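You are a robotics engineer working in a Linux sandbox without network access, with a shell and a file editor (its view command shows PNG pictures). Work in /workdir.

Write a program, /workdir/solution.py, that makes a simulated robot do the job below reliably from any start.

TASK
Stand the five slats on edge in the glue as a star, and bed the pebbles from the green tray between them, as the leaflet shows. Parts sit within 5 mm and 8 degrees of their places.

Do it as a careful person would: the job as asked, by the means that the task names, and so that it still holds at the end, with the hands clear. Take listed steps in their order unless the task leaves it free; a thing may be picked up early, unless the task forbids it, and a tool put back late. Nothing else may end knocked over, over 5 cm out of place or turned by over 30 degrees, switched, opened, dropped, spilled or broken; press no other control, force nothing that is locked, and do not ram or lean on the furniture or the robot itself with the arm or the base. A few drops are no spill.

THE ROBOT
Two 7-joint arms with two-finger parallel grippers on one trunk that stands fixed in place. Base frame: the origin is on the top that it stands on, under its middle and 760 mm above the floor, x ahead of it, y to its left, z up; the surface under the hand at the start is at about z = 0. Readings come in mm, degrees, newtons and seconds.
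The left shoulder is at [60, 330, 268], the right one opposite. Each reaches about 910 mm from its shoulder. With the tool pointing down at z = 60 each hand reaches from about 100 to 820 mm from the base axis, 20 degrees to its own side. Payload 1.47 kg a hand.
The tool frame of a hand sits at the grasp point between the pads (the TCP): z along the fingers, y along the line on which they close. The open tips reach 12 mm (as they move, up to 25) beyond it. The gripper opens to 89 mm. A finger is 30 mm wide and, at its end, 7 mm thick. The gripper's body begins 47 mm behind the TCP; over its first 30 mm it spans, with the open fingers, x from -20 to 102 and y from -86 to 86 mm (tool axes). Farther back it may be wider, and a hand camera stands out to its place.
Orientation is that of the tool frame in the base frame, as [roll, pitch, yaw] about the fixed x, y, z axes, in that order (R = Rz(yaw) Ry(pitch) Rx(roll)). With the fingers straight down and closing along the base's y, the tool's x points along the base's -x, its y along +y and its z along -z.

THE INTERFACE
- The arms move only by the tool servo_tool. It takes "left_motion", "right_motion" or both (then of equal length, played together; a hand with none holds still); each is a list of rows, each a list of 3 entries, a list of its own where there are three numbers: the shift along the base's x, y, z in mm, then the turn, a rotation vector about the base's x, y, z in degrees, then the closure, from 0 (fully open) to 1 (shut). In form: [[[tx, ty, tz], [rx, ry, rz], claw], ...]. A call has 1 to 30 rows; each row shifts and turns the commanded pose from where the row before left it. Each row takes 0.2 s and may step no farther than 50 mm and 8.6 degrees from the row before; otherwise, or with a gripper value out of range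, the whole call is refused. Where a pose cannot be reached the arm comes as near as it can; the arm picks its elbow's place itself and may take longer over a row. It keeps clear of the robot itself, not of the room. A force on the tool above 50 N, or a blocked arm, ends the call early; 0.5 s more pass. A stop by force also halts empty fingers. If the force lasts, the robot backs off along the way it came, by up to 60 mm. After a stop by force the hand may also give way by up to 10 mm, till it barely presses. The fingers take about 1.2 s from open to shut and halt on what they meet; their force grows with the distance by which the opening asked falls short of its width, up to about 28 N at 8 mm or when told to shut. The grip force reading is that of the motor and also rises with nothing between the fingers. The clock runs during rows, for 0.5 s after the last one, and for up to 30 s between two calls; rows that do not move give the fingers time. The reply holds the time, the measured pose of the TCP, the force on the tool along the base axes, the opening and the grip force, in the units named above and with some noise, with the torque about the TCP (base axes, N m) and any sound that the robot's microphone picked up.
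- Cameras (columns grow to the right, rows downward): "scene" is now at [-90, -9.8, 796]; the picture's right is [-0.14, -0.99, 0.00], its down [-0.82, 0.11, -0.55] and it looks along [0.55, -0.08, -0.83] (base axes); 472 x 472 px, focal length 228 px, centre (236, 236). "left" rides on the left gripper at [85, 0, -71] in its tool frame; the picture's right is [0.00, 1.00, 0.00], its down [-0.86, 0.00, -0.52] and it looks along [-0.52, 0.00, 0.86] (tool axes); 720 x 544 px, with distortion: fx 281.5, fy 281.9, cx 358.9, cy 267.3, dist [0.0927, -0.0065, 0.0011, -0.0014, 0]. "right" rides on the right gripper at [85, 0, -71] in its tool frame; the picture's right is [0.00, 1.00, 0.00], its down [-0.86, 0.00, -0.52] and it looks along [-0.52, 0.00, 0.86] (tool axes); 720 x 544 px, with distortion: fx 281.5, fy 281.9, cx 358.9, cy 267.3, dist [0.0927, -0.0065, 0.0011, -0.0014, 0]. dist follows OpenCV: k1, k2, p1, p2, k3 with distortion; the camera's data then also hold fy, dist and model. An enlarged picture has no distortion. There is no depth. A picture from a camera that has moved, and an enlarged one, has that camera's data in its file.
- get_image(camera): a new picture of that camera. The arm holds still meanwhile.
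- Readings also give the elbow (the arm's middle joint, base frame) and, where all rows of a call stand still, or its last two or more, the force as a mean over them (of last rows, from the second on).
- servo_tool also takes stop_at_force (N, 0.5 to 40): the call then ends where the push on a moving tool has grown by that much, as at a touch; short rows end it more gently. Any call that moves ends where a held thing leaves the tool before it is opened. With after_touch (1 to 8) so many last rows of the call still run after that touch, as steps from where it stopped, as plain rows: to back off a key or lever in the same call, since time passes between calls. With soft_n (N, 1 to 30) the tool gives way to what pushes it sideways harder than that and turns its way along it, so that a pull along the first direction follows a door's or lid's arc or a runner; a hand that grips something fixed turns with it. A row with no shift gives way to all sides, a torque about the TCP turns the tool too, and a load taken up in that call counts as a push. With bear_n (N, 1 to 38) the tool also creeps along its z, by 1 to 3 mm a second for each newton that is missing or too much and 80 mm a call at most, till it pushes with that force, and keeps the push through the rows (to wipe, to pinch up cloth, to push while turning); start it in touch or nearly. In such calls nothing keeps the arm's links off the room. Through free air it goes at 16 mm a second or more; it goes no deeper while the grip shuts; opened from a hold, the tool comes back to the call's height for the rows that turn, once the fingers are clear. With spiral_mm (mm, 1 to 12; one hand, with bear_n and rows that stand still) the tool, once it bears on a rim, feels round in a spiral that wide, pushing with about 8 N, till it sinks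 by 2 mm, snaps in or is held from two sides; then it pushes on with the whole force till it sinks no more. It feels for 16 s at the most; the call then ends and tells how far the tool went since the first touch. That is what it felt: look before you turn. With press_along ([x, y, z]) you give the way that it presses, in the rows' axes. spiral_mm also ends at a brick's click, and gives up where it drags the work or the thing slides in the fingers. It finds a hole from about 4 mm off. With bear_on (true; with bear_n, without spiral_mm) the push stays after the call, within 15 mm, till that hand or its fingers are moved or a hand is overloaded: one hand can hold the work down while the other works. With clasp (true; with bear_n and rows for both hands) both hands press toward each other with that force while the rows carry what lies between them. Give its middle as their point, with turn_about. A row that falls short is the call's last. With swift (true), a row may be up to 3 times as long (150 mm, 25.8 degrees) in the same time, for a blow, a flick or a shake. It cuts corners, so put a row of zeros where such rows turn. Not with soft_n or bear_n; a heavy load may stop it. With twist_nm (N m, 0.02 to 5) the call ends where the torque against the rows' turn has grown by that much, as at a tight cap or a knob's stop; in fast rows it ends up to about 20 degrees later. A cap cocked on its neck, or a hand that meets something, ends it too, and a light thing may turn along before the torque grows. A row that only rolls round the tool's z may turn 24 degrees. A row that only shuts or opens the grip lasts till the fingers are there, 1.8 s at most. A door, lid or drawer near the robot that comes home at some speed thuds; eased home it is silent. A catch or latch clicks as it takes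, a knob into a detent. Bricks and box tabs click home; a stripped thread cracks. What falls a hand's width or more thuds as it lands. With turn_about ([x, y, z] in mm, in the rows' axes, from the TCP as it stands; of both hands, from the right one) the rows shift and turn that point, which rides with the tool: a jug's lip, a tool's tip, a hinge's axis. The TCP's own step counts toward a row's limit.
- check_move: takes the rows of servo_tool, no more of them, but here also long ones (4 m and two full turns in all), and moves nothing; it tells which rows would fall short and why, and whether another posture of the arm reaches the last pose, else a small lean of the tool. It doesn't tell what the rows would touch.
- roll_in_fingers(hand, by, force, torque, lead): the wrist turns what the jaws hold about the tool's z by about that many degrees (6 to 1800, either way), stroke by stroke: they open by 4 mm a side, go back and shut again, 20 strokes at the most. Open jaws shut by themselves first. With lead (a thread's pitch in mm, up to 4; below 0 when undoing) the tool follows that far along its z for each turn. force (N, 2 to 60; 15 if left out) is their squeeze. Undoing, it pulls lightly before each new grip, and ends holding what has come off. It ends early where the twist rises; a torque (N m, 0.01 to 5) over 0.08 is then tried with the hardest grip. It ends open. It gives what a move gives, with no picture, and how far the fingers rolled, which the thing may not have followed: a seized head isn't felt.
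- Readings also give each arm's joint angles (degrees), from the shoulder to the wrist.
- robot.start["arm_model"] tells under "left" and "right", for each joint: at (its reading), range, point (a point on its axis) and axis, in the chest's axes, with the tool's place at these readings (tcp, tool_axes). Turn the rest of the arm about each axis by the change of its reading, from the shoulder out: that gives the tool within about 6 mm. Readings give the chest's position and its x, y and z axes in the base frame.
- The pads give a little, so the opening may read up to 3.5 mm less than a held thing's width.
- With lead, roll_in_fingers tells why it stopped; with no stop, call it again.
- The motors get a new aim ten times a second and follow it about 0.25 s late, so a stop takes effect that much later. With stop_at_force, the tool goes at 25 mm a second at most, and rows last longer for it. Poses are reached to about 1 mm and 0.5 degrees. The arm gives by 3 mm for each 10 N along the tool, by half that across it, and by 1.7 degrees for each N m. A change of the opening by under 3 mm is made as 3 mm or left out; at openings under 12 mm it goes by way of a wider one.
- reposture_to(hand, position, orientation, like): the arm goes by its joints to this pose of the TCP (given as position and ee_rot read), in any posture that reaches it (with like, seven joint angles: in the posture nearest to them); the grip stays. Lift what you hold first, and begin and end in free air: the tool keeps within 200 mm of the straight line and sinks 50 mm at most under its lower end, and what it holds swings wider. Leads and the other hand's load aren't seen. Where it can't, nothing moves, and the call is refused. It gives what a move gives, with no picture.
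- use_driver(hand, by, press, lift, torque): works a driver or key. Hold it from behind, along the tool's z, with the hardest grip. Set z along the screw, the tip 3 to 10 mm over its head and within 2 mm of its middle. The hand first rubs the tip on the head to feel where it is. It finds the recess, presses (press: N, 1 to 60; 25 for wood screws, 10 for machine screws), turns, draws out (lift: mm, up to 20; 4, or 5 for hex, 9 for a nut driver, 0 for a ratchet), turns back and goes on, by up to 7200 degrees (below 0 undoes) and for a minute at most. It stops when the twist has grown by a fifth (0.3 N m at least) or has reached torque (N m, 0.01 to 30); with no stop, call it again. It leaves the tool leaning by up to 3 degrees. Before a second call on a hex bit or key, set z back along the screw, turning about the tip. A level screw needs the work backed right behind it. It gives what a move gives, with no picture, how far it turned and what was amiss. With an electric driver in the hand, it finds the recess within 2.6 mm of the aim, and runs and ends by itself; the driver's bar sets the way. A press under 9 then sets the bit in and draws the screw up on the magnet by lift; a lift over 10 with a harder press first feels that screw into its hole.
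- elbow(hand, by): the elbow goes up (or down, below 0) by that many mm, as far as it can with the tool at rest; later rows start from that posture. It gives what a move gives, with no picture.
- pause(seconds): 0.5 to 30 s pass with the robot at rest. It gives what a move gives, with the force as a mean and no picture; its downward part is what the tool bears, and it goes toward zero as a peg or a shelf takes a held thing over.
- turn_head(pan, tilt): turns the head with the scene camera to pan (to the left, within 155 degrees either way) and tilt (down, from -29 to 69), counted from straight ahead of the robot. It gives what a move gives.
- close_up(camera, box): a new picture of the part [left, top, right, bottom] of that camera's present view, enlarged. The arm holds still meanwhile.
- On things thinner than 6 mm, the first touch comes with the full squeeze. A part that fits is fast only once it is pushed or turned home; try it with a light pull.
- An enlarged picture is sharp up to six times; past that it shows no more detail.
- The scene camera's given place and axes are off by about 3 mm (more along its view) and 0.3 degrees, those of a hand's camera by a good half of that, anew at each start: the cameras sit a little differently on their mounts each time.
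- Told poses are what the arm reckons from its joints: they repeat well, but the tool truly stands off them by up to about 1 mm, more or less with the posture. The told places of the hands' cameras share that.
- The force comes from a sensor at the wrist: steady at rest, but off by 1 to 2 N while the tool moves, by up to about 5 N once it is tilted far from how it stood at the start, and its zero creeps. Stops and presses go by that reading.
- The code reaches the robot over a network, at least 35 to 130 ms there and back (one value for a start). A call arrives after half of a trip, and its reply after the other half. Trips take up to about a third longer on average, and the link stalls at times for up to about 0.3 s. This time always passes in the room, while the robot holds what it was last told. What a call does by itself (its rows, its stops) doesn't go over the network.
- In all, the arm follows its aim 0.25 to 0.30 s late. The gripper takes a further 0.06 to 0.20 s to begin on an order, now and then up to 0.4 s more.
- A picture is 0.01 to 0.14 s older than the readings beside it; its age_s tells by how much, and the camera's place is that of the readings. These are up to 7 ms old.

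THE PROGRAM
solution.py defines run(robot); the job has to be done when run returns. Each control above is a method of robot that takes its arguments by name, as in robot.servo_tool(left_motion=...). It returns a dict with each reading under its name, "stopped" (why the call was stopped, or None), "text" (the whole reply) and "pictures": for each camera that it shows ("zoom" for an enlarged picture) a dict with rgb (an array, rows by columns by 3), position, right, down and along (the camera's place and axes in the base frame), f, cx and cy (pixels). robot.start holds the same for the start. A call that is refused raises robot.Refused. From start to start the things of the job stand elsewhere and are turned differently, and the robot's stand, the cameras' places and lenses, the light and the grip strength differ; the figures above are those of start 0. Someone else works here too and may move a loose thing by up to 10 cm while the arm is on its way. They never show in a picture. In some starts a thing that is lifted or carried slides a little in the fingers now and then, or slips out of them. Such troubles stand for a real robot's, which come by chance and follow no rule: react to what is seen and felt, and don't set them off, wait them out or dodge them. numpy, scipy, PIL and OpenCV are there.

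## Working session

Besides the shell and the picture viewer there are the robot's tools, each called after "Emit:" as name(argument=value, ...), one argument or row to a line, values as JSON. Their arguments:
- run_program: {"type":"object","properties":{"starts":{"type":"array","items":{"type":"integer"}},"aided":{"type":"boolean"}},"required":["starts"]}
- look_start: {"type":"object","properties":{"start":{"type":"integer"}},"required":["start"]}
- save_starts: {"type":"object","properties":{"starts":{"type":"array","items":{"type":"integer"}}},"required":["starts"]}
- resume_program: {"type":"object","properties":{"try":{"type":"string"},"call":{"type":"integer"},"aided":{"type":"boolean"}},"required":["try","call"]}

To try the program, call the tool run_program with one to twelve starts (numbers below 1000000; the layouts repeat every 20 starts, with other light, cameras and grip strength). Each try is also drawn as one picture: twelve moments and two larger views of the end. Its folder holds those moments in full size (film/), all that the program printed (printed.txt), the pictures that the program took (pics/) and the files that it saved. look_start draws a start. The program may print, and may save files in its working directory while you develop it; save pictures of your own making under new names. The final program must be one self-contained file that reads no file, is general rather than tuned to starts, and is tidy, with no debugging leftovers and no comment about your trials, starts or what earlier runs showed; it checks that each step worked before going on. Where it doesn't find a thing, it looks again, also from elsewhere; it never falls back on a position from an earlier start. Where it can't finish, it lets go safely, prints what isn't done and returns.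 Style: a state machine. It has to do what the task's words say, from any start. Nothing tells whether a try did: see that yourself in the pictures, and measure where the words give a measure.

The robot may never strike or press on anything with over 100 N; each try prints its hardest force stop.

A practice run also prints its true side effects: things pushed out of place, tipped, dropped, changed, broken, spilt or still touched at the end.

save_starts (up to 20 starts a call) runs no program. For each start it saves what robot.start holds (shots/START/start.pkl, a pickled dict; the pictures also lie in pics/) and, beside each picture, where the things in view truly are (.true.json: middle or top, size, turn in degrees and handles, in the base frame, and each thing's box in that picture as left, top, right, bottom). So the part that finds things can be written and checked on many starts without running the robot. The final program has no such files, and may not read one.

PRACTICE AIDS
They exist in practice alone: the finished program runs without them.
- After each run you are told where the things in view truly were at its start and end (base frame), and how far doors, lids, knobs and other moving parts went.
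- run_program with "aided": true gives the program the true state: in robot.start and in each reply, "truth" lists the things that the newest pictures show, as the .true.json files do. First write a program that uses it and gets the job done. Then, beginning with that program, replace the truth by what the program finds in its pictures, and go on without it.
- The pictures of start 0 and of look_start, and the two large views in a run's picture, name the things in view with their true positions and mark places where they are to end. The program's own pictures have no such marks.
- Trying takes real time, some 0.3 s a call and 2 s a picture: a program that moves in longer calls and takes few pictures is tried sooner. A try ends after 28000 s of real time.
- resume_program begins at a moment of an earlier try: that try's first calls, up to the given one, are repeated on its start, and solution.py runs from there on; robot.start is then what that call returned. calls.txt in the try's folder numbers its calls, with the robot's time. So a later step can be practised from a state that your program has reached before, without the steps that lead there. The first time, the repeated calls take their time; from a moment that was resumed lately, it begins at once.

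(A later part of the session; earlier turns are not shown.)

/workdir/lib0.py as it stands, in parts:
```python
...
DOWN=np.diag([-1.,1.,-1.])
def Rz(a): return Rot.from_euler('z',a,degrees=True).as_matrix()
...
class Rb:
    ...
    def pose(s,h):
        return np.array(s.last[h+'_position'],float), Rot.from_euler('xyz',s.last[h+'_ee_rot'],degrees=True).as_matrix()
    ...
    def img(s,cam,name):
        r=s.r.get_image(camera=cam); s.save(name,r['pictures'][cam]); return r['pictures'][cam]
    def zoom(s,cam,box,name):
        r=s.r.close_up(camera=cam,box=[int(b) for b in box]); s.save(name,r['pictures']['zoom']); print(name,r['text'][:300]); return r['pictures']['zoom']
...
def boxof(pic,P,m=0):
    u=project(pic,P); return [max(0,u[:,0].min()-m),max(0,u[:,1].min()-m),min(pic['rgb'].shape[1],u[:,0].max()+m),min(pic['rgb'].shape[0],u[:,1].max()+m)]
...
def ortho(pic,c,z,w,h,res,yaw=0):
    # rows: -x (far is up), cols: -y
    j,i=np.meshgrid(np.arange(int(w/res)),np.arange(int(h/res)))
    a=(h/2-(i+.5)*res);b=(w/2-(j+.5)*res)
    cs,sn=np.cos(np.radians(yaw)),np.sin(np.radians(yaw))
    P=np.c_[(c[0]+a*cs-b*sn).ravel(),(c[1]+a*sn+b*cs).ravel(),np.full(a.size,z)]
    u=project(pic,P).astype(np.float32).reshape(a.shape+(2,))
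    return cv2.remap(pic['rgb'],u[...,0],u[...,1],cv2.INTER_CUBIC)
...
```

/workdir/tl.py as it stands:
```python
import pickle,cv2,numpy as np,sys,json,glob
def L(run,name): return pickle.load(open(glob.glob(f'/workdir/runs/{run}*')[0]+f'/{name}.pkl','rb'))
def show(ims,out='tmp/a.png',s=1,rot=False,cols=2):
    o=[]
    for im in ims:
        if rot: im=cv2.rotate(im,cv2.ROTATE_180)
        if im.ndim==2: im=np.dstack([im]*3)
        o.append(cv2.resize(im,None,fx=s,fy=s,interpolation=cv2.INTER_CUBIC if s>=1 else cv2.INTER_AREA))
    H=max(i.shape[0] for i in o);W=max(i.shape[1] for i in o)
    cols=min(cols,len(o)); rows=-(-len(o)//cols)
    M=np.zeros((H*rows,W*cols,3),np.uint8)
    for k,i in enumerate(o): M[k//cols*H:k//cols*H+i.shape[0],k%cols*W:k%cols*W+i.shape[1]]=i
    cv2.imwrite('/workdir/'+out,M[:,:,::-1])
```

View /workdir/tmp/a.png

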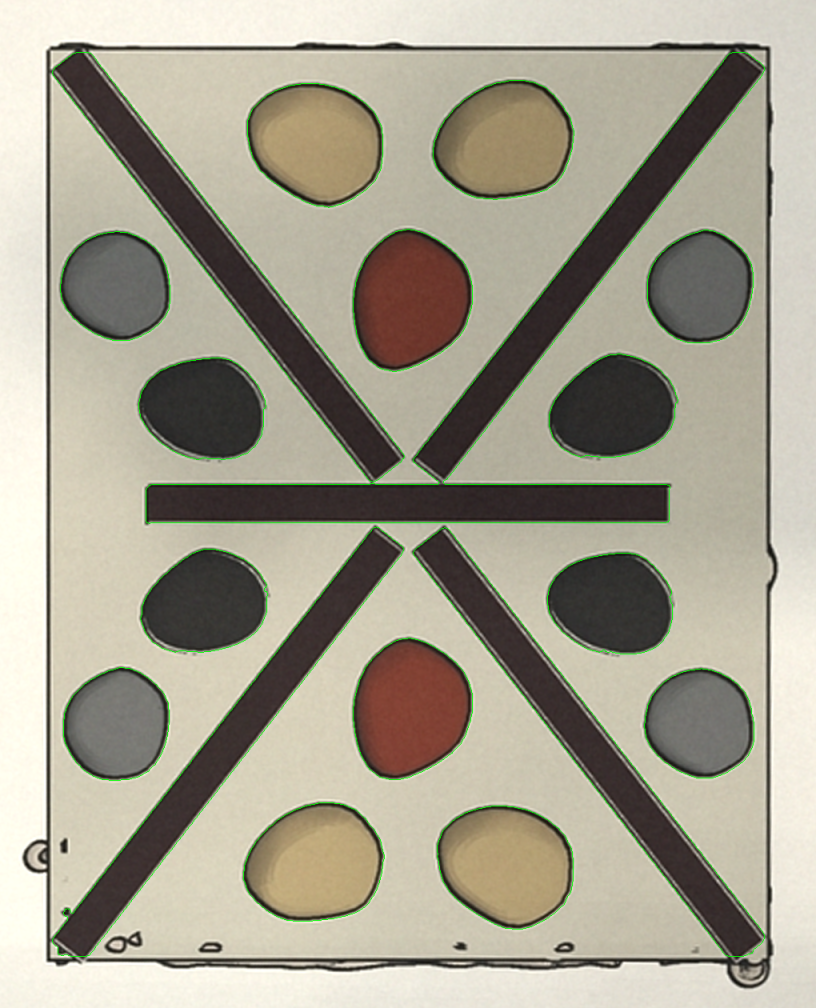

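```bash
cd /workdir; cat >> lib0.py <<'EOF'
def claw_of(op): return float(np.clip(1-op/88.9,0,1))
class Rc(Rb):
    """tracks the commanded pose"""
    def __init__(s,robot):
        super().__init__(robot); s.cmd={h:s.pose(h) for h in ('left','right')}
        s.claw={h:claw_of(robot.start[h+'_opening']) if robot.start[h+'_grip_force']<5 else 1. for h in ('left','right')}
    def move(s,h,p=None,R=None,op=None,step=40,rs=8,hold=0,tag='',**kw):
        p0,R0=s.cmd[h]
        p=p0 if p is None else np.array(p,float); R=R0 if R is None else R
        if op is not None: s.claw[h]=claw_of(op)
        d=p-p0; rv=Rot.from_matrix(R@R0.T).as_rotvec(degrees=True)
        n=int(max(1,np.ceil(np.linalg.norm(d)/step),np.ceil(np.linalg.norm(rv)/rs)))
        rows=[[list(map(float,d/n)),list(map(float,rv/n)),s.claw[h]]]*n+[[[0,0,0],[0,0,0],s.claw[h]]]*hold
        s.cmd[h]=(p,R)
        for i in range(0,len(rows),30):
            s.last=s.r.servo_tool(**{h+'_motion':rows[i:i+30]},**kw)
            if s.last['stopped']:
                q,_=s.pose(h); t=np.dot(q-p0,d)/max(np.dot(d,d),1e-9)
                s.cmd[h]=(p0+d*t,R); break
        q,Q=s.pose(h)
        print(tag,h[0],p.round(1),'->',q,'rot err',Rot.from_matrix(Q@R.T).as_rotvec(degrees=True).round(1),'F',s.last[h+'_force'],'op',s.last[h+'_opening'],'gf',s.last[h+'_grip_force'],'j7',s.last[h+'_joint angles'][6],'t',s.last['time'],(s.last['stopped'] or '')[:75], [l for l in s.last['text'].split('\n') if 'sound' in l or 'hear' in l] or '')
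        return s.last
    def by(s,h,d,**kw): return s.move(h,s.cmd[h][0]+np.array(d,float),**kw)
    def truth(s,near,cam='scene'):
        r=s.r.get_image(camera=cam)
        t=r['truth']; t=t['things'] if isinstance(t,dict) else t
        t=min(t,key=lambda t:np.linalg.norm(np.array(t['centre'][:2])-near[:2])); print('   truth',{k:v for k,v in t.items() if k!='box'}); return t
EOF
cat lib0.py > solution.py; cat >> solution.py <<'EOF'
def run(robot):
    b=Rc(robot)
    b.move('right',[400,-350,280])
    S=np.array([392,115,0.]);R=Rz(32)@DOWN
    b.move('left',S+[0,0,100],R,op=22)
    for k in range(3): b.move('left',hold=1,tag='settle')
    b.img('left','pre')
    b.move('left',S+[0,0,25.5+18],step=15,hold=2)
    b.move('left',op=0,hold=4,tag='grip')
    b.by('left',[0,0,50],step=10,hold=2)
    B=np.array([356,-45,0.]);R=Rz(91.2)@DOWN
    b.move('left',B+[0,0,90],R,hold=2)
    b.zoom('left',[200,130,520,372],'held')
    b.img('left','held_full')
    b.truth(B,'left')
    b.move('left',B+[0,0,50],step=15,hold=2)
    for k in range(10):
        b.by('left',[0,0,-1],hold=2,tag='down')
        if b.last['left_force'][2]>8: break
    b.truth(B,'left')
    for k in range(8):
        b.by('left',[0,0,1],hold=2,tag='up')
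    b.truth(B,'left')
    b.by('left',[0,0,-12],step=1,stop_at_force=5)
    for k in range(4):
        b.by('left',[1,0,0],hold=2,tag='side')
    b.truth(B,'left')
    b.by('left',[-4,0,0],hold=2,tag='side')
    b.move('left',op=20,hold=3,tag='release')
    b.by('left',[0,0,50],step=10,hold=2)
    b.truth(B,'left')
    b.move('left',[380,200,200],DOWN)
    # pebble drop
    P=np.array([393,-253,0.]);R=Rz(-15)@DOWN
    b.move('right',P+[0,0,100],R,op=36,hold=2)
    b.img('right','pre2')
    b.move('right',P+[0,0,25.5+9],step=15,hold=2)
    b.move('right',op=17,hold=4,tag='grip')
    b.by('right',[0,0,60],step=10,hold=2)
    T=B+[50,-30,0]
    b.move('right',T+[0,0,25.5+7+22],hold=2)
    b.zoom('right',[280,240,440,361],'heldp')
    b.truth(T,'right')
    b.move('right',op=28,hold=3,tag='drop')
    b.truth(T,'right')
    b.zoom('right',[280,240,440,361],'dropped')
    b.by('right',[0,0,40],step=10,hold=2)
    b.move('right',op=3,hold=4)
    b.by('right',[0,0,-36],step=10,hold=2)
    b.by('right',[0,0,-15],step=1,stop_at_force=5,tag='press')
    b.truth(T,'right')
    b.by('right',[0,0,20],step=10,hold=2)
    b.by('right',[0,-24,0],step=10,hold=2)
    b.move('right',T+[0,-24,25.5+7+6],step=10,hold=2)
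    for k in range(8):
        b.by('right',[0,2,0],hold=2,tag='push')
    b.truth(T,'right')
    b.by('right',[0,-5,0],step=10,hold=2)
    b.by('right',[0,0,100],hold=2)
    b.truth(T,'right')
EOF
```

```text
(no output)
```

Emit:
run_program(
  starts=[2],
  aided=true,
)

```text
start 2: the program ran to its end; ended at 102 s after 76 calls; force stops 0; side effects: none; picture: runs/006_start2/film.png
truly, at the start (base frame, mm): painted slat middle [308.0, 251.0, 19.0], turned -58.0 degrees; painted slat middle [329.0, 217.0, 19.0], turned -58.0 degrees; painted slat middle [350.0, 183.0, 19.0], turned -58.0 degrees; painted slat middle [371.0, 149.0, 19.0], turned -58.0 degrees; painted slat middle [392.0, 115.0, 19.0], turned -58.0 degrees; oval pebble middle [504.0, -254.0, 13.0], turned -5.0 degrees; oval pebble middle [450.0, -403.0, 13.0], turned 4.0 degrees; oval pebble middle [509.0, -402.0, 12.0], turned -11.0 degrees; oval pebble middle [395.0, -302.0, 12.0], turned -10.0 degrees; oval pebble middle [509.0, -350.0, 12.0], turned -10.0 degrees; oval pebble middle [396.0, -201.0, 12.0], turned 4.0 degrees; oval pebble middle [507.0, -202.0, 12.0], turned -23.0 degrees; oval pebble middle [393.0, -253.0, 12.0], turned -20.0 degrees; oval pebble middle [396.0, -403.0, 12.0], turned -15.0 degrees; oval pebble middle [449.0, -303.0, 12.0], turned 12.0 degrees; oval pebble middle [448.0, -253.0, 12.0], turned 16.0 degrees
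truly, at the end (base frame, mm): painted slat middle [308.0, 251.0, 19.0], turned -58.0 degrees; painted slat middle [329.0, 217.0, 19.0], turned -58.0 degrees; painted slat middle [350.0, 183.0, 19.0], turned -58.0 degrees; painted slat middle [371.0, 149.0, 19.0], turned -58.0 degrees; painted slat middle [349.0, -48.0, 19.0], turned 0.0 degrees; oval pebble middle [504.0, -254.0, 13.0], turned -5.0 degrees; oval pebble middle [450.0, -403.0, 13.0], turned 4.0 degrees; oval pebble middle [509.0, -402.0, 12.0], turned -11.0 degrees; oval pebble middle [395.0, -302.0, 12.0], turned -10.0 degrees; oval pebble middle [509.0, -350.0, 12.0], turned -10.0 degrees; oval pebble middle [396.0, -201.0, 12.0], turned 4.0 degrees; oval pebble middle [507.0, -202.0, 12.0], turned -23.0 degrees; oval pebble middle [387.0, -106.0, 17.0], turned -18.0 degrees; oval pebble middle [396.0, -403.0, 12.0], turned -15.0 degrees; oval pebble middle [449.0, -303.0, 12.0], turned 12.0 degrees; oval pebble middle [448.0, -253.0, 12.0], turned 16.0 degrees
.4, -0.1, -0.1] op 28.1 gf 0.0 j7 -112.6 t 75.2  
 r [406.  -75.   94.5] -> [405.7 -74.5  93.8] rot err [-0.  -0.1  0.1] F [0.1, 0.0, 0.2] op 4.1 gf 0.1 j7 -112.6 t 77.3  
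 r [406.  -75.   58.5] -> [404.9 -74.3  57.5] rot err [ 0.  -0.   0.1] F [0.1, -0.3, 0.1] op 4.1 gf 0.1 j7 -105.8 t 79.2  
press r [406.  -75.   43.5] -> [405.5 -74.7  42.7] rot err [ 0.  -0.   0.1] F [0.1, -0.2, 0.3] op 4.1 gf 0.1 j7 -103.3 t 82.9  
   truth {'name': 'oval pebble', 'centre': [398.0, -107.0, 16.0], 'size': [26.0, 20.0, 16.0], 'yaw': -13.0, 'tilt': 177, 'foot_top_z': [7.0, 25.0]}
 r [406.  -75.   63.5] -> [405.2 -74.5  63.1] rot err [-0.  -0.1  0.1] F [0.0, -0.1, -0.1] op 4.1 gf 0.0 j7 -107.0 t 84.6  
 r [406.  -99.   63.5] -> [405.3 -98.9  63. ] rot err [-0.  -0.1  0.1] F [0.1, 0.0, -0.1] op 4.1 gf 0.0 j7 -111.0 t 86.3  
 r [406.  -99.   38.5] -> [407.5 -95.4  43.1] rot err [ 0.1 -0.2  0.2] F [0.6, 2.2, 11.1] op 4.4 gf 0.0 j7 -107.2 t 88.0  
push r [406.  -97.   38.5] -> [407.4 -93.7  42.8] rot err [ 0.  -0.2  0.2] F [-0.2, 1.3, 13.6] op 3.6 gf 0.1 j7 -106.8 t 89.2  
push r [406.  -95.   38.5] -> [407.5 -91.7  42.4] rot err [ 0.  -0.2  0.2] F [0.0, 1.3, 8.9] op 3.6 gf 0.0 j7 -106.4 t 90.5  
push r [406.  -93.   38.5] -> [406.5 -89.9  42.1] rot err [ 0.  -0.2  0.2] F [-0.1, 1.7, 6.5] op 3.2 gf 0.1 j7 -106.0 t 91.8  
push r [406.  -91.   38.5] -> [405.1 -91.   37.7] rot err [-0.1  0.   0.1] F [0.3, 0.1, 0.4] op 4.1 gf 0.1 j7 -105.4 t 93.1  
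push r [406.  -89.   38.5] -> [405.2 -88.8  38.5] rot err [-0.  -0.1  0.1] F [0.2, -0.2, -0.1] op 4.1 gf 0.1 j7 -105.1 t 94.4  
push r [406.  -87.   38.5] -> [405.2 -86.6  38.7] rot err [ 0.  -0.   0.1] F [0.2, -0.2, 0.0] op 4.1 gf 0.0 j7 -104.8 t 95.7  
push r [406.  -85.   38.5] -> [405.6 -84.5  38.5] rot err [ 0.  -0.   0.1] F [0.2, -0.3, 0.0] op 4.1 gf 0.0 j7 -104.4 t 97.0  
push r [406.  -83.   38.5] -> [405.7 -82.5  38.4] rot err [ 0.  -0.   0.1] F [0.0, -0.4, 0.0] op 4.1 gf 0.1 j7 -104.1 t 98.3  
   truth {'name': 'oval pebble', 'centre': [387.0, -106.0, 17.0], 'size': [26.0, 20.0, 16.0], 'yaw': -18.0, 'tilt': 128, 'foot_top_z': [3.0, 31.0]}
 r [406.  -88.   38.5] -> [405.1 -87.7  38.3] rot err [ 0.  -0.   0.1] F [0.0, 0.2, -0.2] op 4.1 gf 0.1 j7 -104.8 t 99.7  
 r [406.  -88.  138.5] -> [405.3 -87.5 137.6] rot err [-0.  -0.1  0.1] F [0.2, -0.3, 0.0] op 4.1 gf 0.0 j7 -120.1 t 101.4  
   truth {'name': 'oval pebble', 'centre': [387.0, -106.0, 17.0], 'size': [26.0, 20.0, 16.0], 'yaw': -18.0, 'tilt': 128, 'foot_top_z': [3.0, 31.0]}
```

```bash
cd /workdir; cut -c1-190 runs/006_start2/printed.txt | head -58; python3 -c "
from tl import *
show([L('006',n)['rgb'] for n in ['pre','held','heldp','dropped']],'tmp/b.png',.8,False,2)
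"
```

```text
 r [ 400. -350.  280.] -> [ 400.  -349.6  279.8] rot err [0. 0. 0.] F [0.0, 0.2, 0.1] op 88.7 gf 0.0 j7 -148.5 t 2.2  
 l [392. 115. 100.] -> [392.  115.4 100.3] rot err [-0.1  0.1  0.1] F [0.0, -0.4, 0.2] op 21.9 gf 0.0 j7 -115.2 t 3.9  
settle l [392. 115. 100.] -> [391.5 115.2 100.1] rot err [-0.1  0.1  0. ] F [-0.2, 0.0, 0.0] op 21.9 gf 0.0 j7 -115.1 t 5.0  
settle l [392. 115. 100.] -> [391.5 115.2 100.1] rot err [-0.1  0.1  0. ] F [-0.2, 0.0, 0.2] op 21.9 gf 0.0 j7 -115.1 t 6.0  
settle l [392. 115. 100.] -> [391.5 115.2 100.1] rot err [-0.1  0.1  0. ] F [-0.3, 0.1, 0.1] op 21.9 gf 0.1 j7 -115.1 t 7.1  
 l [392.  115.   43.5] -> [392.1 115.2  44.1] rot err [-0.1  0.1  0. ] F [0.0, -0.1, -0.1] op 21.9 gf 0.1 j7 -115.4 t 9.2  
grip l [392.  115.   43.5] -> [392.2 115.1  44.2] rot err [-0.1  0.1  0. ] F [0.1, -0.2, 0.0] op 8.0 gf 28.3 j7 -115.5 t 11.5  
 l [392.  115.   93.5] -> [391.9 115.1  93.4] rot err [-0.1  0.1  0. ] F [-0.2, 0.1, -0.4] op 8.0 gf 27.8 j7 -115.2 t 13.5  
 l [356. -45.  90.] -> [355.4 -45.   91. ] rot err [-0.   0.  -0.2] F [0.0, 0.2, -0.2] op 8.0 gf 28.2 j7 -36.0 t 16.2  
held 2.30 times; it has an f, cx and cy of its own
   truth {'name': 'painted slat', 'centre': [355.0, -44.0, 66.0], 'size': [8.0, 110.0, 21.0], 'yaw': 1.0, 'tilt': 0, 'foot_top_z': [55.0, 76.0]}
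 l [356. -45.  50.] -> [355.5 -44.7  50.6] rot err [-0.   0.  -0.3] F [-0.1, 0.0, -0.1] op 8.0 gf 27.7 j7 -35.3 t 18.4  
down l [356. -45.  49.] -> [355.8 -44.9  49.6] rot err [-0.   0.  -0.3] F [-0.1, -0.1, 0.1] op 8.0 gf 27.9 j7 -35.3 t 19.7  
down l [356. -45.  48.] -> [355.6 -44.8  48.6] rot err [-0.   0.  -0.3] F [-0.2, 0.0, -0.1] op 8.0 gf 27.8 j7 -35.3 t 21.0  
down l [356. -45.  47.] -> [355.7 -44.9  47.5] rot err [-0.   0.  -0.3] F [-0.2, 0.2, -0.2] op 8.0 gf 27.7 j7 -35.2 t 22.3  
down l [356. -45.  46.] -> [355.8 -44.7  46.4] rot err [-0.   0.  -0.3] F [0.0, 0.0, -0.1] op 8.0 gf 27.9 j7 -35.2 t 23.6  
down l [356. -45.  45.] -> [355.7 -44.7  45.5] rot err [-0.   0.  -0.3] F [-0.1, 0.1, -0.1] op 8.0 gf 27.4 j7 -35.2 t 24.9  
down l [356. -45.  44.] -> [355.5 -44.8  44.3] rot err [-0.   0.  -0.3] F [0.0, 0.0, 0.0] op 8.0 gf 27.9 j7 -35.2 t 26.2  
down l [356. -45.  43.] -> [355.7 -45.2  44.2] rot err [-0.1 -0.  -0.3] F [0.0, -0.1, 1.8] op 8.0 gf 27.7 j7 -35.2 t 27.5  
down l [356. -45.  42.] -> [355.6 -45.   44.2] rot err [-0.1 -0.  -0.3] F [0.2, -0.5, 2.5] op 8.0 gf 27.9 j7 -35.2 t 28.8  
down l [356. -45.  41.] -> [355.7 -45.2  44.2] rot err [-0.1 -0.  -0.3] F [-0.7, 0.8, 4.9] op 8.0 gf 27.9 j7 -35.3 t 30.3  
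down l [356. -45.  40.] -> [356.3 -45.6  44.3] rot err [-0.1 -0.  -0.3] F [-0.7, 0.8, 6.7] op 8.0 gf 27.9 j7 -35.2 t 31.6  
   truth {'name': 'painted slat', 'centre': [356.0, -45.0, 19.0], 'size': [8.0, 110.0, 21.0], 'yaw': 1.0, 'tilt': 0, 'foot_top_z': [8.0, 30.0]}
up l [356. -45.  41.] -> [356.4 -45.6  44.3] rot err [-0.1 -0.  -0.3] F [-0.8, 0.8, 6.8] op 8.0 gf 27.9 j7 -35.2 t 33.0  
up l [356. -45.  42.] -> [356.2 -45.3  44.3] rot err [-0.2 -0.1 -0.3] F [0.5, -0.5, 4.3] op 8.0 gf 28.4 j7 -35.2 t 34.4  
up l [356. -45.  43.] -> [356.4 -44.9  44.2] rot err [-0.1 -0.  -0.3] F [0.0, -0.9, 2.7] op 8.0 gf 28.0 j7 -35.3 t 35.6  
up l [356. -45.  44.] -> [356.2 -44.7  44.5] rot err [-0.1 -0.  -0.3] F [0.0, 0.0, 0.9] op 8.0 gf 27.4 j7 -35.3 t 36.9  
up l [356. -45.  45.] -> [356.3 -44.6  45.5] rot err [ 0.  -0.  -0.3] F [-0.1, -0.2, -0.3] op 8.0 gf 28.1 j7 -35.2 t 38.2  
up l [356. -45.  46.] -> [356.5 -44.8  46.6] rot err [ 0.  -0.  -0.3] F [-0.3, 0.1, -0.2] op 8.0 gf 28.0 j7 -35.2 t 39.5  
up l [356. -45.  47.] -> [356.4 -45.   47.2] rot err [ 0.  -0.  -0.3] F [-0.4, 0.2, -0.3] op 8.0 gf 27.1 j7 -35.3 t 40.8  
up l [356. -45.  48.] -> [356.3 -44.8  48.1] rot err [ 0.  -0.  -0.3] F [-0.3, 0.1, -0.1] op 8.0 gf 27.8 j7 -35.3 t 42.1  
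   truth {'name': 'painted slat', 'centre': [356.0, -44.0, 23.0], 'size': [8.0, 110.0, 21.0], 'yaw': 1.0, 'tilt': 0, 'foot_top_z': [12.0, 34.0]}
 l [356. -45.  36.] -> [356.4 -45.1  44.4] rot err [-0.1 -0.  -0.3] F [-0.4, 0.2, 1.0] op 8.0 gf 27.6 j7 -35.3 t 44.5 stopped in row 8 (left hand): the force on the tool changed by as much a
side l [357.  -45.   44.4] -> [356.5 -45.1  44.5] rot err [-0.1 -0.  -0.3] F [-0.4, 0.1, 0.8] op 8.0 gf 27.7 j7 -35.2 t 45.8  
side l [358.  -45.   44.4] -> [357.7 -44.4  44.6] rot err [ 0.  -0.  -0.3] F [-0.2, 0.2, 0.1] op 8.0 gf 27.9 j7 -35.4 t 47.1  
side l [359.  -45.   44.4] -> [358.5 -44.5  44.4] rot err [ 0.  -0.  -0.3] F [-0.4, 0.2, -0.1] op 8.0 gf 28.0 j7 -35.4 t 48.4  
side l [360.  -45.   44.4] -> [359.6 -44.6  44.4] rot err [ 0.  -0.  -0.3] F [-0.3, 0.0, 0.1] op 8.0 gf 27.9 j7 -35.5 t 49.6  
   truth {'name': 'painted slat', 'centre': [359.0, -44.0, 19.0], 'size': [8.0, 110.0, 21.0], 'yaw': 1.0, 'tilt': 0, 'foot_top_z': [8.0, 30.0]}
side l [356.  -45.   44.4] -> [356.4 -45.1  44.4] rot err [ 0.  -0.  -0.3] F [-0.3, -0.1, 0.0] op 8.0 gf 27.9 j7 -35.2 t 51.1  
release l [356.  -45.   44.4] -> [356.3 -45.1  44.3] rot err [-0.  0.  0.] F [-0.1, 0.2, -0.1] op 20.1 gf 0.0 j7 -34.9 t 53.0  
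 l [356.  -45.   94.4] -> [355.9 -44.6  93.9] rot err [-0.   0.  -0.1] F [-0.1, 0.3, 0.0] op 20.1 gf 0.1 j7 -35.7 t 55.3  
   truth {'name': 'painted slat', 'centre': [355.0, -44.0, 19.0], 'size': [8.0, 110.0, 21.0], 'yaw': 1.0, 'tilt': 0, 'foot_top_z': [8.0, 30.0]}
 l [380. 200. 200.] -> [379.3 200.4 199.3] rot err [-0.1  0.1  0.2] F [-0.2, 0.2, -0.1] op 20.1 gf 0.1 j7 -153.5 t 58.5  
 r [ 393. -253.  100.] -> [ 392.7 -252.7   99.7] rot err [-0.  -0.1  0.1] F [0.2, -0.1, 0.1] op 36.7 gf 0.0 j7 -122.9 t 61.6  
 r [ 393.  -253.    34.5] -> [ 392.4 -252.3   34.3] rot err [-0.  -0.1  0.1] F [0.0, -0.1, 0.2] op 36.7 gf 0.1 j7 -125.0 t 63.9  
grip r [ 393.  -253.    34.5] -> [ 392.4 -252.3   34.2] rot err [-0.  -0.1  0.1] F [0.1, -0.2, 0.2] op 20.1 gf 18.0 j7 -125.0 t 66.3  
 r [ 393.  -253.    94.5] -> [ 392.2 -252.4   94. ] rot err [-0.  -0.1  0.1] F [0.0, -0.2, -0.3] op 20.1 gf 17.7 j7 -123.6 t 68.7  
 r [406.  -75.   54.5] -> [405.4 -74.3  54.3] rot err [-0.  -0.1  0.1] F [0.4, -0.2, -0.4] op 20.1 gf 17.5 j7 -105.6 t 70.8  
heldp 4.54 times; it has an f, cx and cy of its own
   truth {'name': 'oval pebble', 'centre': [406.0, -75.0, 32.0], 'size': [26.0, 20.0, 16.0], 'yaw': -20.0, 'tilt': 1, 'foot_top_z': [24.0, 40.0]}
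drop r [406.  -75.   54.5] -> [405.4 -74.5  54.2] rot err [-0.  -0.1  0.1] F [0.3, -0.4, 0.0] op 28.1 gf 0.1 j7 -105.6 t 73.0  
   truth {'name': 'oval pebble', 'centre': [398.0, -110.0, 17.0], 'size': [26.0, 20.0, 16.0], 'yaw': -14.0, 'tilt': 155, 'foot_top_z': [5.0, 30.0]}
dropped 4.54 times; it has an f, cx and cy of its own
 r [406.  -75.   94.5] -> [405.7 -74.5  93.8] rot err [-0.  -0.1  0.1] F [0.4, -0.1, -0.1] op 28.1 gf 0.0 j7 -112.6 t 75.2  
 r [406.  -75.   94.5] -> [405.7 -74.5  93.8] rot err [-0.  -0.1  0.1] F [0.1, 0.0, 0.2] op 4.1 gf 0.1 j7 -112.6 t 77.3  
 r [406.  -75.   58.5] -> [404.9 -74.3  57.5] rot err [ 0.  -0.   0.1] F [0.1, -0.3, 0.1] op 4.1 gf 0.1 j7 -105.8 t 79.2  
press r [406.  -75.   43.5] -> [405.5 -74.7  42.7] rot err [ 0.  -0.   0.1] F [0.1, -0.2, 0.3] op 4.1 gf 0.1 j7 -103.3 t 82.9  
   truth {'name': 'oval pebble', 'centre': [398.0, -107.0, 16.0], 'size': [26.0, 20.0, 16.0], 'yaw': -13.0, 'tilt': 177, 'foot_top_z': [7.0, 25.0]}
```

View /workdir/tmp/b.png

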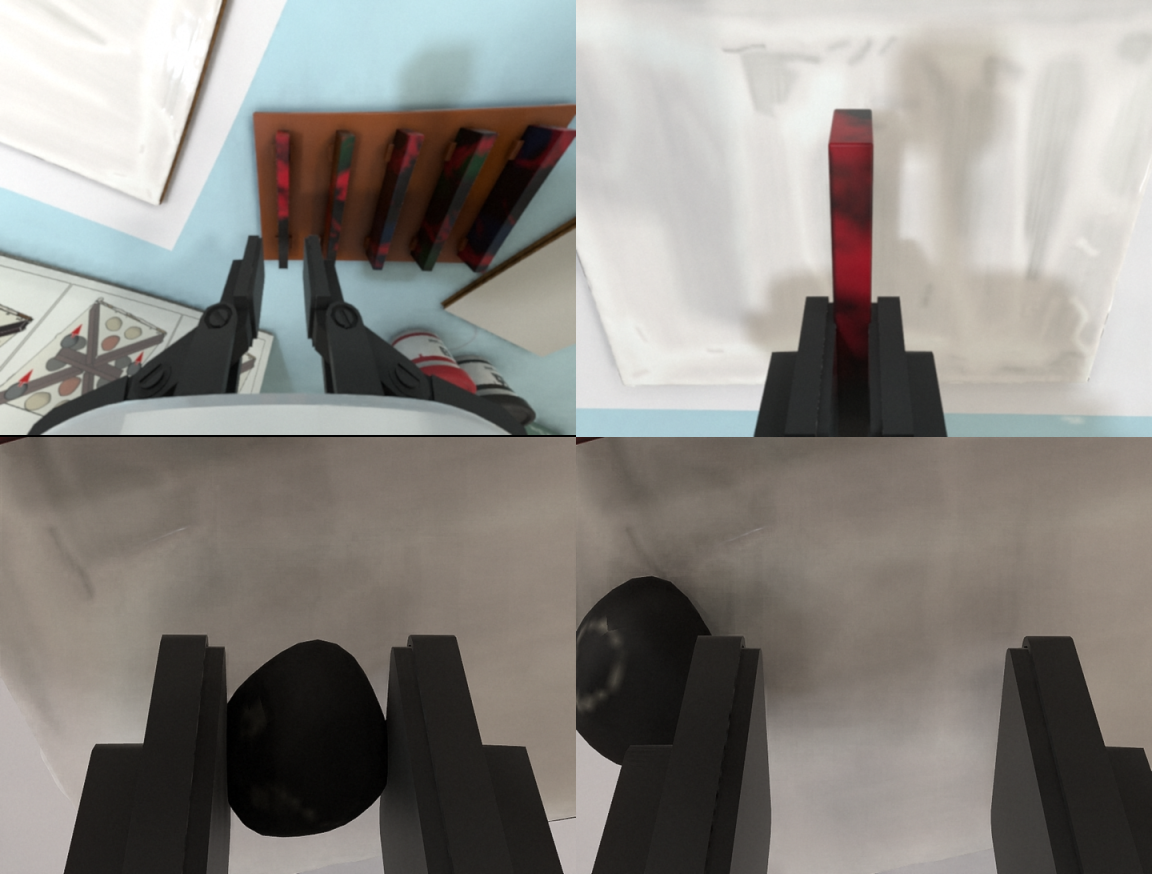

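```bash
cd /workdir; ls runs/006_start2/pics runs/006_start2/film; cat >> tl.py <<'EOF'
def P(run,name):
    d=glob.glob(f'/workdir/runs/{run}*')[0]+'/pics/'+name
    p=json.load(open(d+'.json')); p={k:(np.array(v,float) if isinstance(v,list) else v) for k,v in p.items()}
    p['rgb']=cv2.imread(d+'.png')[:,:,::-1].copy(); return p
EOF
python3 -c "
from tl import *; from lib0 import *
import os
ns=sorted(os.path.basename(f)[:-4] for f in glob.glob('runs/006*/pics/*.png') if 'zoom' not in f and '000' not in f)
print(ns)
ims=[]
for n in ns[-8:]:
    o=ortho(P('006',n),(356,-45),8,200,240,.6); cv2.putText(o,n,(5,20),0,.6,(255,0,0),2); cv2.drawMarker(o,(166,200),(0,255,0)); ims.append(o)
show(ims,cols=4)
"
```

```text
runs/006_start2/film:
00_0s.png
01_11s.png
02_17s.png
03_27s.png
04_38s.png
05_45s.png
06_55s.png
07_62s.png
08_75s.png
09_88s.png
10_93s.png
11_102s.png

runs/006_start2/pics:
000_left.json
000_left.png
000_right.json
000_right.png
000_scene.json
000_scene.png
007_left.json
007_left.png
013_zoom.json
013_zoom.png
014_left.json
014_left.png
016_left.json
016_left.png
030_left.json
030_left.png
041_left.json
041_left.png
049_left.json
049_left.png
054_left.json
054_left.png
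058_right.json
058_right.png
064_zoom.json
064_zoom.png
065_right.json
065_right.png
067_right.json
067_right.png
068_zoom.json
068_zoom.png
075_right.json
075_right.png
090_right.json
090_right.png
093_right.json
093_right.png
['007_left', '014_left', '016_left', '030_left', '041_left', '049_left', '054_left', '058_right', '065_right', '067_right', '075_right', '090_right', '093_right']
```

View /workdir/tmp/a.png

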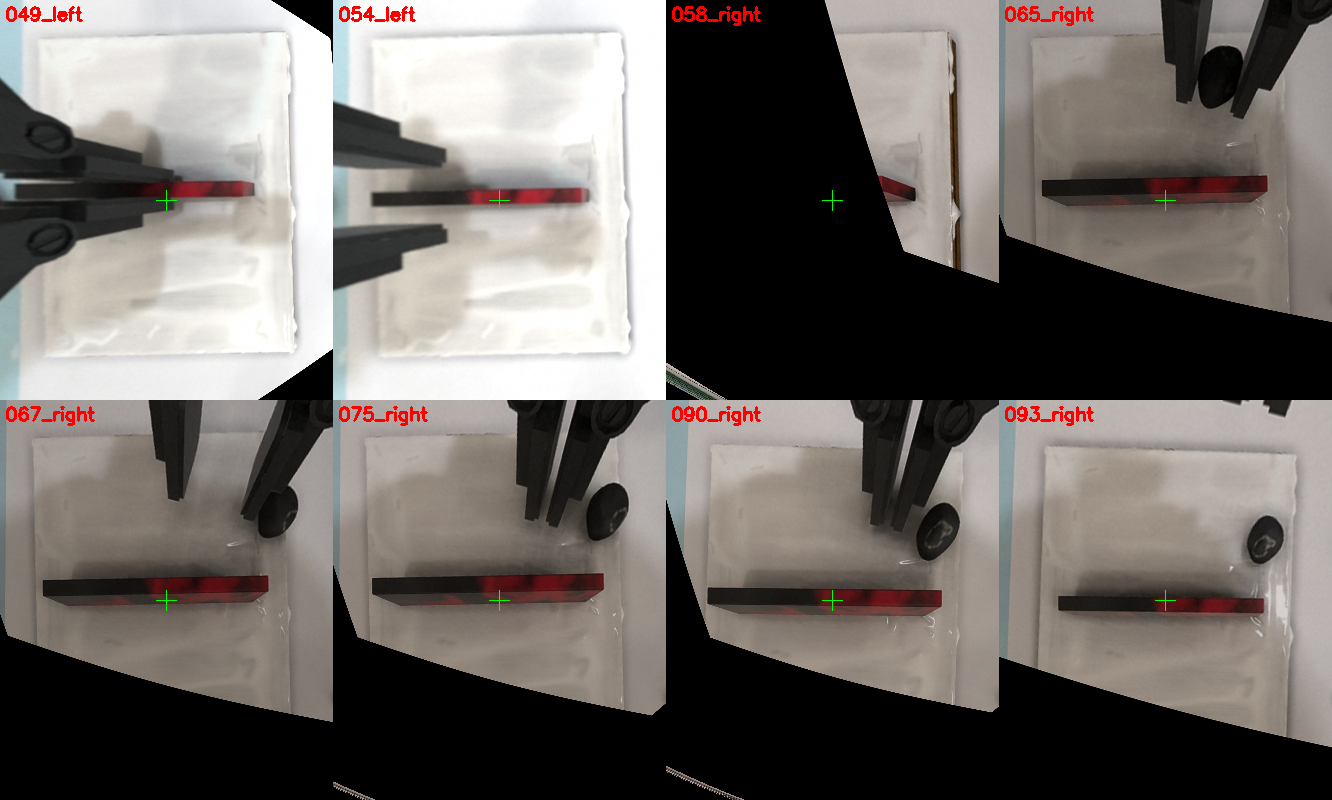

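```bash
cd /workdir; sed -n 40,52p runs/006_start2/calls.txt; cat lib0.py > solution.py; cat >> solution.py <<'EOF'
def run(robot):
    b=Rc(robot)
    b.move('left',[355,60,100],DOWN,op=20)
    R=Rz(90)@DOWN
    b.move('right',[355,-250,200],Rz(60)@DOWN)
    b.move('right',[355,-140,120],R)
    p=b.img('right','r')
    box=boxof(p,[[330,-90,30],[380,-140,30]])
    y=11+17
    b.zoom('right',box,'z_start')
    for dx in [17.5,14,0]:
        y-=2
        for h in [19,16,13,10,7,3]:
            b.move('left',[355+dx,y+12,8.3+25.6+h],step=10,hold=1)
            b.move('left',[355+dx,y,8.3+25.6+h],step=2,hold=2,tag=f'dx {dx} h {h}')
            b.zoom('right',box,f'z_{dx}_{h}')
        b.by('left',[0,12,0])
        y-=8
EOF
```

```text
40 49.8 s get_image
41 51.1 s servo_tool
42 53.0 s servo_tool
43 55.3 s servo_tool
44 55.4 s get_image
45 58.5 s servo_tool
46 61.6 s servo_tool
47 61.8 s get_image
48 63.9 s servo_tool
49 66.3 s servo_tool
50 68.7 s servo_tool
51 70.8 s servo_tool
52 70.9 s close_up
```

Emit:
resume_program(
  try="006_start2",
  call=44,
  aided=true,
)

```text
start 2: the program ran to its end; ended at 135 s after 62 calls; force stops 1, the hardest at 50 N; side effects: none; picture: runs/007_start2/film.png
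truly, at the start (base frame, mm): painted slat middle [308.0, 251.0, 19.0], turned -58.0 degrees; painted slat middle [329.0, 217.0, 19.0], turned -58.0 degrees; painted slat middle [350.0, 183.0, 19.0], turned -58.0 degrees; painted slat middle [371.0, 149.0, 19.0], turned -58.0 degrees; painted slat middle [392.0, 115.0, 19.0], turned -58.0 degrees; oval pebble middle [504.0, -254.0, 13.0], turned -5.0 degrees; oval pebble middle [450.0, -403.0, 13.0], turned 4.0 degrees; oval pebble middle [509.0, -402.0, 12.0], turned -11.0 degrees; oval pebble middle [395.0, -302.0, 12.0], turned -10.0 degrees; oval pebble middle [509.0, -350.0, 12.0], turned -10.0 degrees; oval pebble middle [396.0, -201.0, 12.0], turned 4.0 degrees; oval pebble middle [507.0, -202.0, 12.0], turned -23.0 degrees; oval pebble middle [393.0, -253.0, 12.0], turned -20.0 degrees; oval pebble middle [396.0, -403.0, 12.0], turned -15.0 degrees; oval pebble middle [449.0, -303.0, 12.0], turned 12.0 degrees; oval pebble middle [448.0, -253.0, 12.0], turned 16.0 degrees
truly, at the end (base frame, mm): painted slat middle [308.0, 251.0, 19.0], turned -58.0 degrees; painted slat middle [329.0, 217.0, 19.0], turned -58.0 degrees; painted slat middle [350.0, 183.0, 19.0], turned -58.0 degrees; painted slat middle [371.0, 149.0, 19.0], turned -58.0 degrees; painted slat middle [357.0, -73.0, 19.0], turned 1.0 degrees; oval pebble middle [504.0, -254.0, 13.0], turned -5.0 degrees; oval pebble middle [396.0, -201.0, 12.0], turned 4.0 degrees; oval pebble middle [507.0, -202.0, 12.0], turned -23.0 degrees; oval pebble middle [393.0, -253.0, 12.0], turned -20.0 degrees; oval pebble middle [448.0, -253.0, 12.0], turned 16.0 degrees; oval pebble middle [452.0, -202.0, 12.0], turned 19.0 degrees; glued panel middle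 [358.0, -46.0, 4.0], turned -88.0 degrees; paper sheet middle [350.0, -53.0, 0.0], its own corners [[202.0, 52.0, 0.0], [202.0, -158.0, 1.0], [499.0, -159.0, 1.0], [499.0, 51.0, 0.0]], 100% lying open; drying board middle [350.0, 183.0, 7.0], turned -58.0 degrees; glue brush middle [240.0, -213.0, 4.0], turned 38.0 degrees; pebble tray middle [450.0, -302.0, 6.0], turned -90.0 degrees
  27.6  36.9] rot err [-0.2 -0.1  0.1] F [0.1, -0.3, -0.2] op 20.1 gf 0.1 j7 -132.8 t 108.5  
dx 14 h 3 l [369.   16.   36.9] -> [368.6  15.2  37.4] rot err [-0.2 -0.1  0.1] F [-0.2, -0.2, -0.2] op 20.1 gf 0.1 j7 -131.4 t 110.8  
z_14_3 10.02 times; it has an f, cx and cy of its own
 l [369.   28.   36.9] -> [367.9  28.   37.3] rot err [-0.2 -0.1  0.1] F [-0.6, -0.2, 0.1] op 20.1 gf 0.1 j7 -132.8 t 111.9  
 l [355.   18.   52.9] -> [354.7  17.2  52.7] rot err [-0.2 -0.1  0.1] F [0.0, -0.2, -0.1] op 20.1 gf 0.1 j7 -130.9 t 113.4  
dx 0 h 19 l [355.    6.   52.9] -> [354.9  10.4  54.9] rot err [-0.3 -0.1 -0. ] F [-0.5, -0.3, 0.9] op 20.1 gf 0.0 j7 -130.4 t 115.0 stopped in row 5 (left hand): the force on the tool passed its limit at 50  
z_0_19 10.02 times; it has an f, cx and cy of its own
 l [355.   18.   49.9] -> [354.7  18.   52. ] rot err [-0.4 -0.2 -0. ] F [0.1, -0.4, 0.0] op 20.1 gf 0.1 j7 -131.1 t 116.2  
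dx 0 h 16 l [355.    6.   49.9] -> [355.6   5.9  53.5] rot err [-0.5 -0.3  0.1] F [0.0, 0.9, 2.6] op 19.6 gf 0.1 j7 -129.7 t 118.5  
z_0_16 10.02 times; it has an f, cx and cy of its own
 l [355.   18.   46.9] -> [354.8  17.7  49.4] rot err [-0.4 -0.2  0.1] F [-0.4, -0.2, -0.1] op 20.1 gf 0.0 j7 -130.9 t 120.0  
dx 0 h 13 l [355.    6.   46.9] -> [354.9   6.1  49.4] rot err [-0.4 -0.2 -0. ] F [-0.2, 0.0, -0.4] op 20.1 gf 0.0 j7 -129.5 t 122.3  
z_0_13 10.02 times; it has an f, cx and cy of its own
 l [355.   18.   43.9] -> [355.5  17.8  46.5] rot err [-0.4 -0.2  0.1] F [-0.3, -0.3, -0.3] op 20.1 gf 0.0 j7 -130.8 t 123.8  
dx 0 h 10 l [355.    6.   43.9] -> [355.1   5.5  46.4] rot err [-0.4 -0.2 -0. ] F [-0.4, -0.1, -0.2] op 20.1 gf 0.0 j7 -129.2 t 126.0  
z_0_10 10.02 times; it has an f, cx and cy of its own
 l [355.   18.   40.9] -> [355.2  18.6  43.1] rot err [-0.4 -0.2  0.1] F [-0.2, -0.3, -0.4] op 20.1 gf 0.1 j7 -130.6 t 127.5  
dx 0 h 7 l [355.    6.   40.9] -> [355.5   5.9  42.9] rot err [-0.4 -0.2 -0. ] F [-0.1, -0.1, -0.3] op 20.1 gf 0.2 j7 -129.1 t 129.8  
z_0_7 10.02 times; it has an f, cx and cy of its own
 l [355.   18.   36.9] -> [355.1  17.7  39.2] rot err [-0.4 -0.2  0.1] F [-0.2, -0.2, -0.2] op 20.1 gf 0.1 j7 -130.2 t 131.2  
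dx 0 h 3 l [355.    6.   36.9] -> [355.4   6.   39. ] rot err [-0.4 -0.2 -0. ] F [-0.1, 0.2, -0.5] op 20.1 gf 0.0 j7 -128.8 t 133.6  
z_0_3 10.02 times; it has an f, cx and cy of its own
 l [355.   18.   36.9] -> [354.7  18.4  39.2] rot err [-0.4 -0.2  0.1] F [0.0, -0.1, -0.1] op 20.1 gf 0.1 j7 -130.2 t 134.6
```

```bash
cd /workdir; grep '^dx' runs/007_start2/printed.txt | cut -c1-170; cat > an3.py <<'EOF'
from tl import *; from lib0 import *
names=['z_start']+[f'z_{dx}_{h}' for dx in [17.5,14,0] for h in [19,16,13,10,7,3]]
ims=[]
for n in names:
    o=ortho(L('007',n),(356,-112),29.5,60,40,.2); cv2.putText(o,n,(5,20),0,.6,(255,0,0),2); ims.append(o)
    red=(o[...,0].astype(int)-o[...,1]>25)&(o[...,1]<70); red[:30]=0
    c=np.where(red.sum(0)>10)[0]
    print(n,-112+30-c.max()*.2 if len(c) else None)
show(ims[1:],cols=6,s=.7)
EOF
python3 an3.py
```

```text
dx 17.5 h 19 l [372.5  26.   52.9] -> [371.7  25.4  53.1] rot err [-0.2 -0.1  0.1] F [-0.3, 0.0, 0.8] op 20.1 gf 0.2 j7 -133.2 t 68.7  
dx 17.5 h 16 l [372.5  26.   49.9] -> [372.3  25.4  49.8] rot err [-0.2 -0.1  0.1] F [-0.2, -0.1, -0.1] op 20.1 gf 0.1 j7 -133.1 t 72.5  
dx 17.5 h 13 l [372.5  26.   46.9] -> [371.9  25.6  47.2] rot err [-0.2 -0.1  0.1] F [-0.2, 0.1, 0.1] op 20.1 gf 0.0 j7 -132.9 t 76.2  
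dx 17.5 h 10 l [372.5  26.   43.9] -> [372.3  25.1  44.1] rot err [-0.2 -0.1  0.1] F [-0.1, 0.2, -0.1] op 20.1 gf 0.2 j7 -132.6 t 80.0  
dx 17.5 h 7 l [372.5  26.   40.9] -> [372.4  25.4  41.1] rot err [-0.2 -0.1  0.1] F [0.0, 0.1, 0.0] op 20.1 gf 0.0 j7 -132.5 t 83.7  
dx 17.5 h 3 l [372.5  26.   36.9] -> [372.3  25.6  37.5] rot err [-0.2 -0.1  0.1] F [0.0, -0.1, 0.0] op 20.1 gf 0.1 j7 -132.3 t 87.5  
dx 14 h 19 l [369.   16.   52.9] -> [368.6  15.3  53.9] rot err [-0.2  0.  -0. ] F [0.0, 1.3, 2.5] op 19.6 gf 0.1 j7 -131.4 t 92.1  
dx 14 h 16 l [369.   16.   49.9] -> [368.4  16.   50.2] rot err [-0.2 -0.1  0.1] F [-0.1, 0.0, -0.3] op 20.1 gf 0.0 j7 -131.2 t 95.9  
dx 14 h 13 l [369.   16.   46.9] -> [368.9  16.   46.8] rot err [-0.2 -0.1  0.1] F [-0.3, -0.2, -0.1] op 20.1 gf 0.1 j7 -132.1 t 99.6  
dx 14 h 10 l [369.   16.   43.9] -> [368.6  15.5  43.9] rot err [-0.2 -0.1  0.1] F [-0.1, -0.1, -0.1] op 20.1 gf 0.2 j7 -131.8 t 103.3  
dx 14 h 7 l [369.   16.   40.9] -> [368.3  15.7  41.1] rot err [-0.2 -0.1  0.1] F [-0.1, 0.0, -0.5] op 20.1 gf 0.0 j7 -131.6 t 107.0  
dx 14 h 3 l [369.   16.   36.9] -> [368.6  15.2  37.4] rot err [-0.2 -0.1  0.1] F [-0.2, -0.2, -0.2] op 20.1 gf 0.1 j7 -131.4 t 110.8  
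dx 0 h 19 l [355.    6.   52.9] -> [354.9  10.4  54.9] rot err [-0.3 -0.1 -0. ] F [-0.5, -0.3, 0.9] op 20.1 gf 0.0 j7 -130.4 t 115.0 stopped in row 5 (left hand): the for
dx 0 h 16 l [355.    6.   49.9] -> [355.6   5.9  53.5] rot err [-0.5 -0.3  0.1] F [0.0, 0.9, 2.6] op 19.6 gf 0.1 j7 -129.7 t 118.5  
dx 0 h 13 l [355.    6.   46.9] -> [354.9   6.1  49.4] rot err [-0.4 -0.2 -0. ] F [-0.2, 0.0, -0.4] op 20.1 gf 0.0 j7 -129.5 t 122.3  
dx 0 h 10 l [355.    6.   43.9] -> [355.1   5.5  46.4] rot err [-0.4 -0.2 -0. ] F [-0.4, -0.1, -0.2] op 20.1 gf 0.0 j7 -129.2 t 126.0  
dx 0 h 7 l [355.    6.   40.9] -> [355.5   5.9  42.9] rot err [-0.4 -0.2 -0. ] F [-0.1, -0.1, -0.3] op 20.1 gf 0.2 j7 -129.1 t 129.8  
dx 0 h 3 l [355.    6.   36.9] -> [355.4   6.   39. ] rot err [-0.4 -0.2 -0. ] F [-0.1, 0.2, -0.5] op 20.1 gf 0.0 j7 -128.8 t 133.6  
z_start -136.4
z_17.5_19 -112.8
z_17.5_16 -113.2
z_17.5_13 -134.6
z_17.5_10 -113.4
z_17.5_7 -113.4
z_17.5_3 -113.4
z_14_19 -138.4
z_14_16 -138.4
z_14_13 -135.2
z_14_10 -136.8
z_14_7 -122.4
z_14_3 -136.8
z_0_19 -138.8
z_0_16 -138.2
z_0_13 -130.8
z_0_10 -138.6
z_0_7 -138.6
z_0_3 -137.0
```

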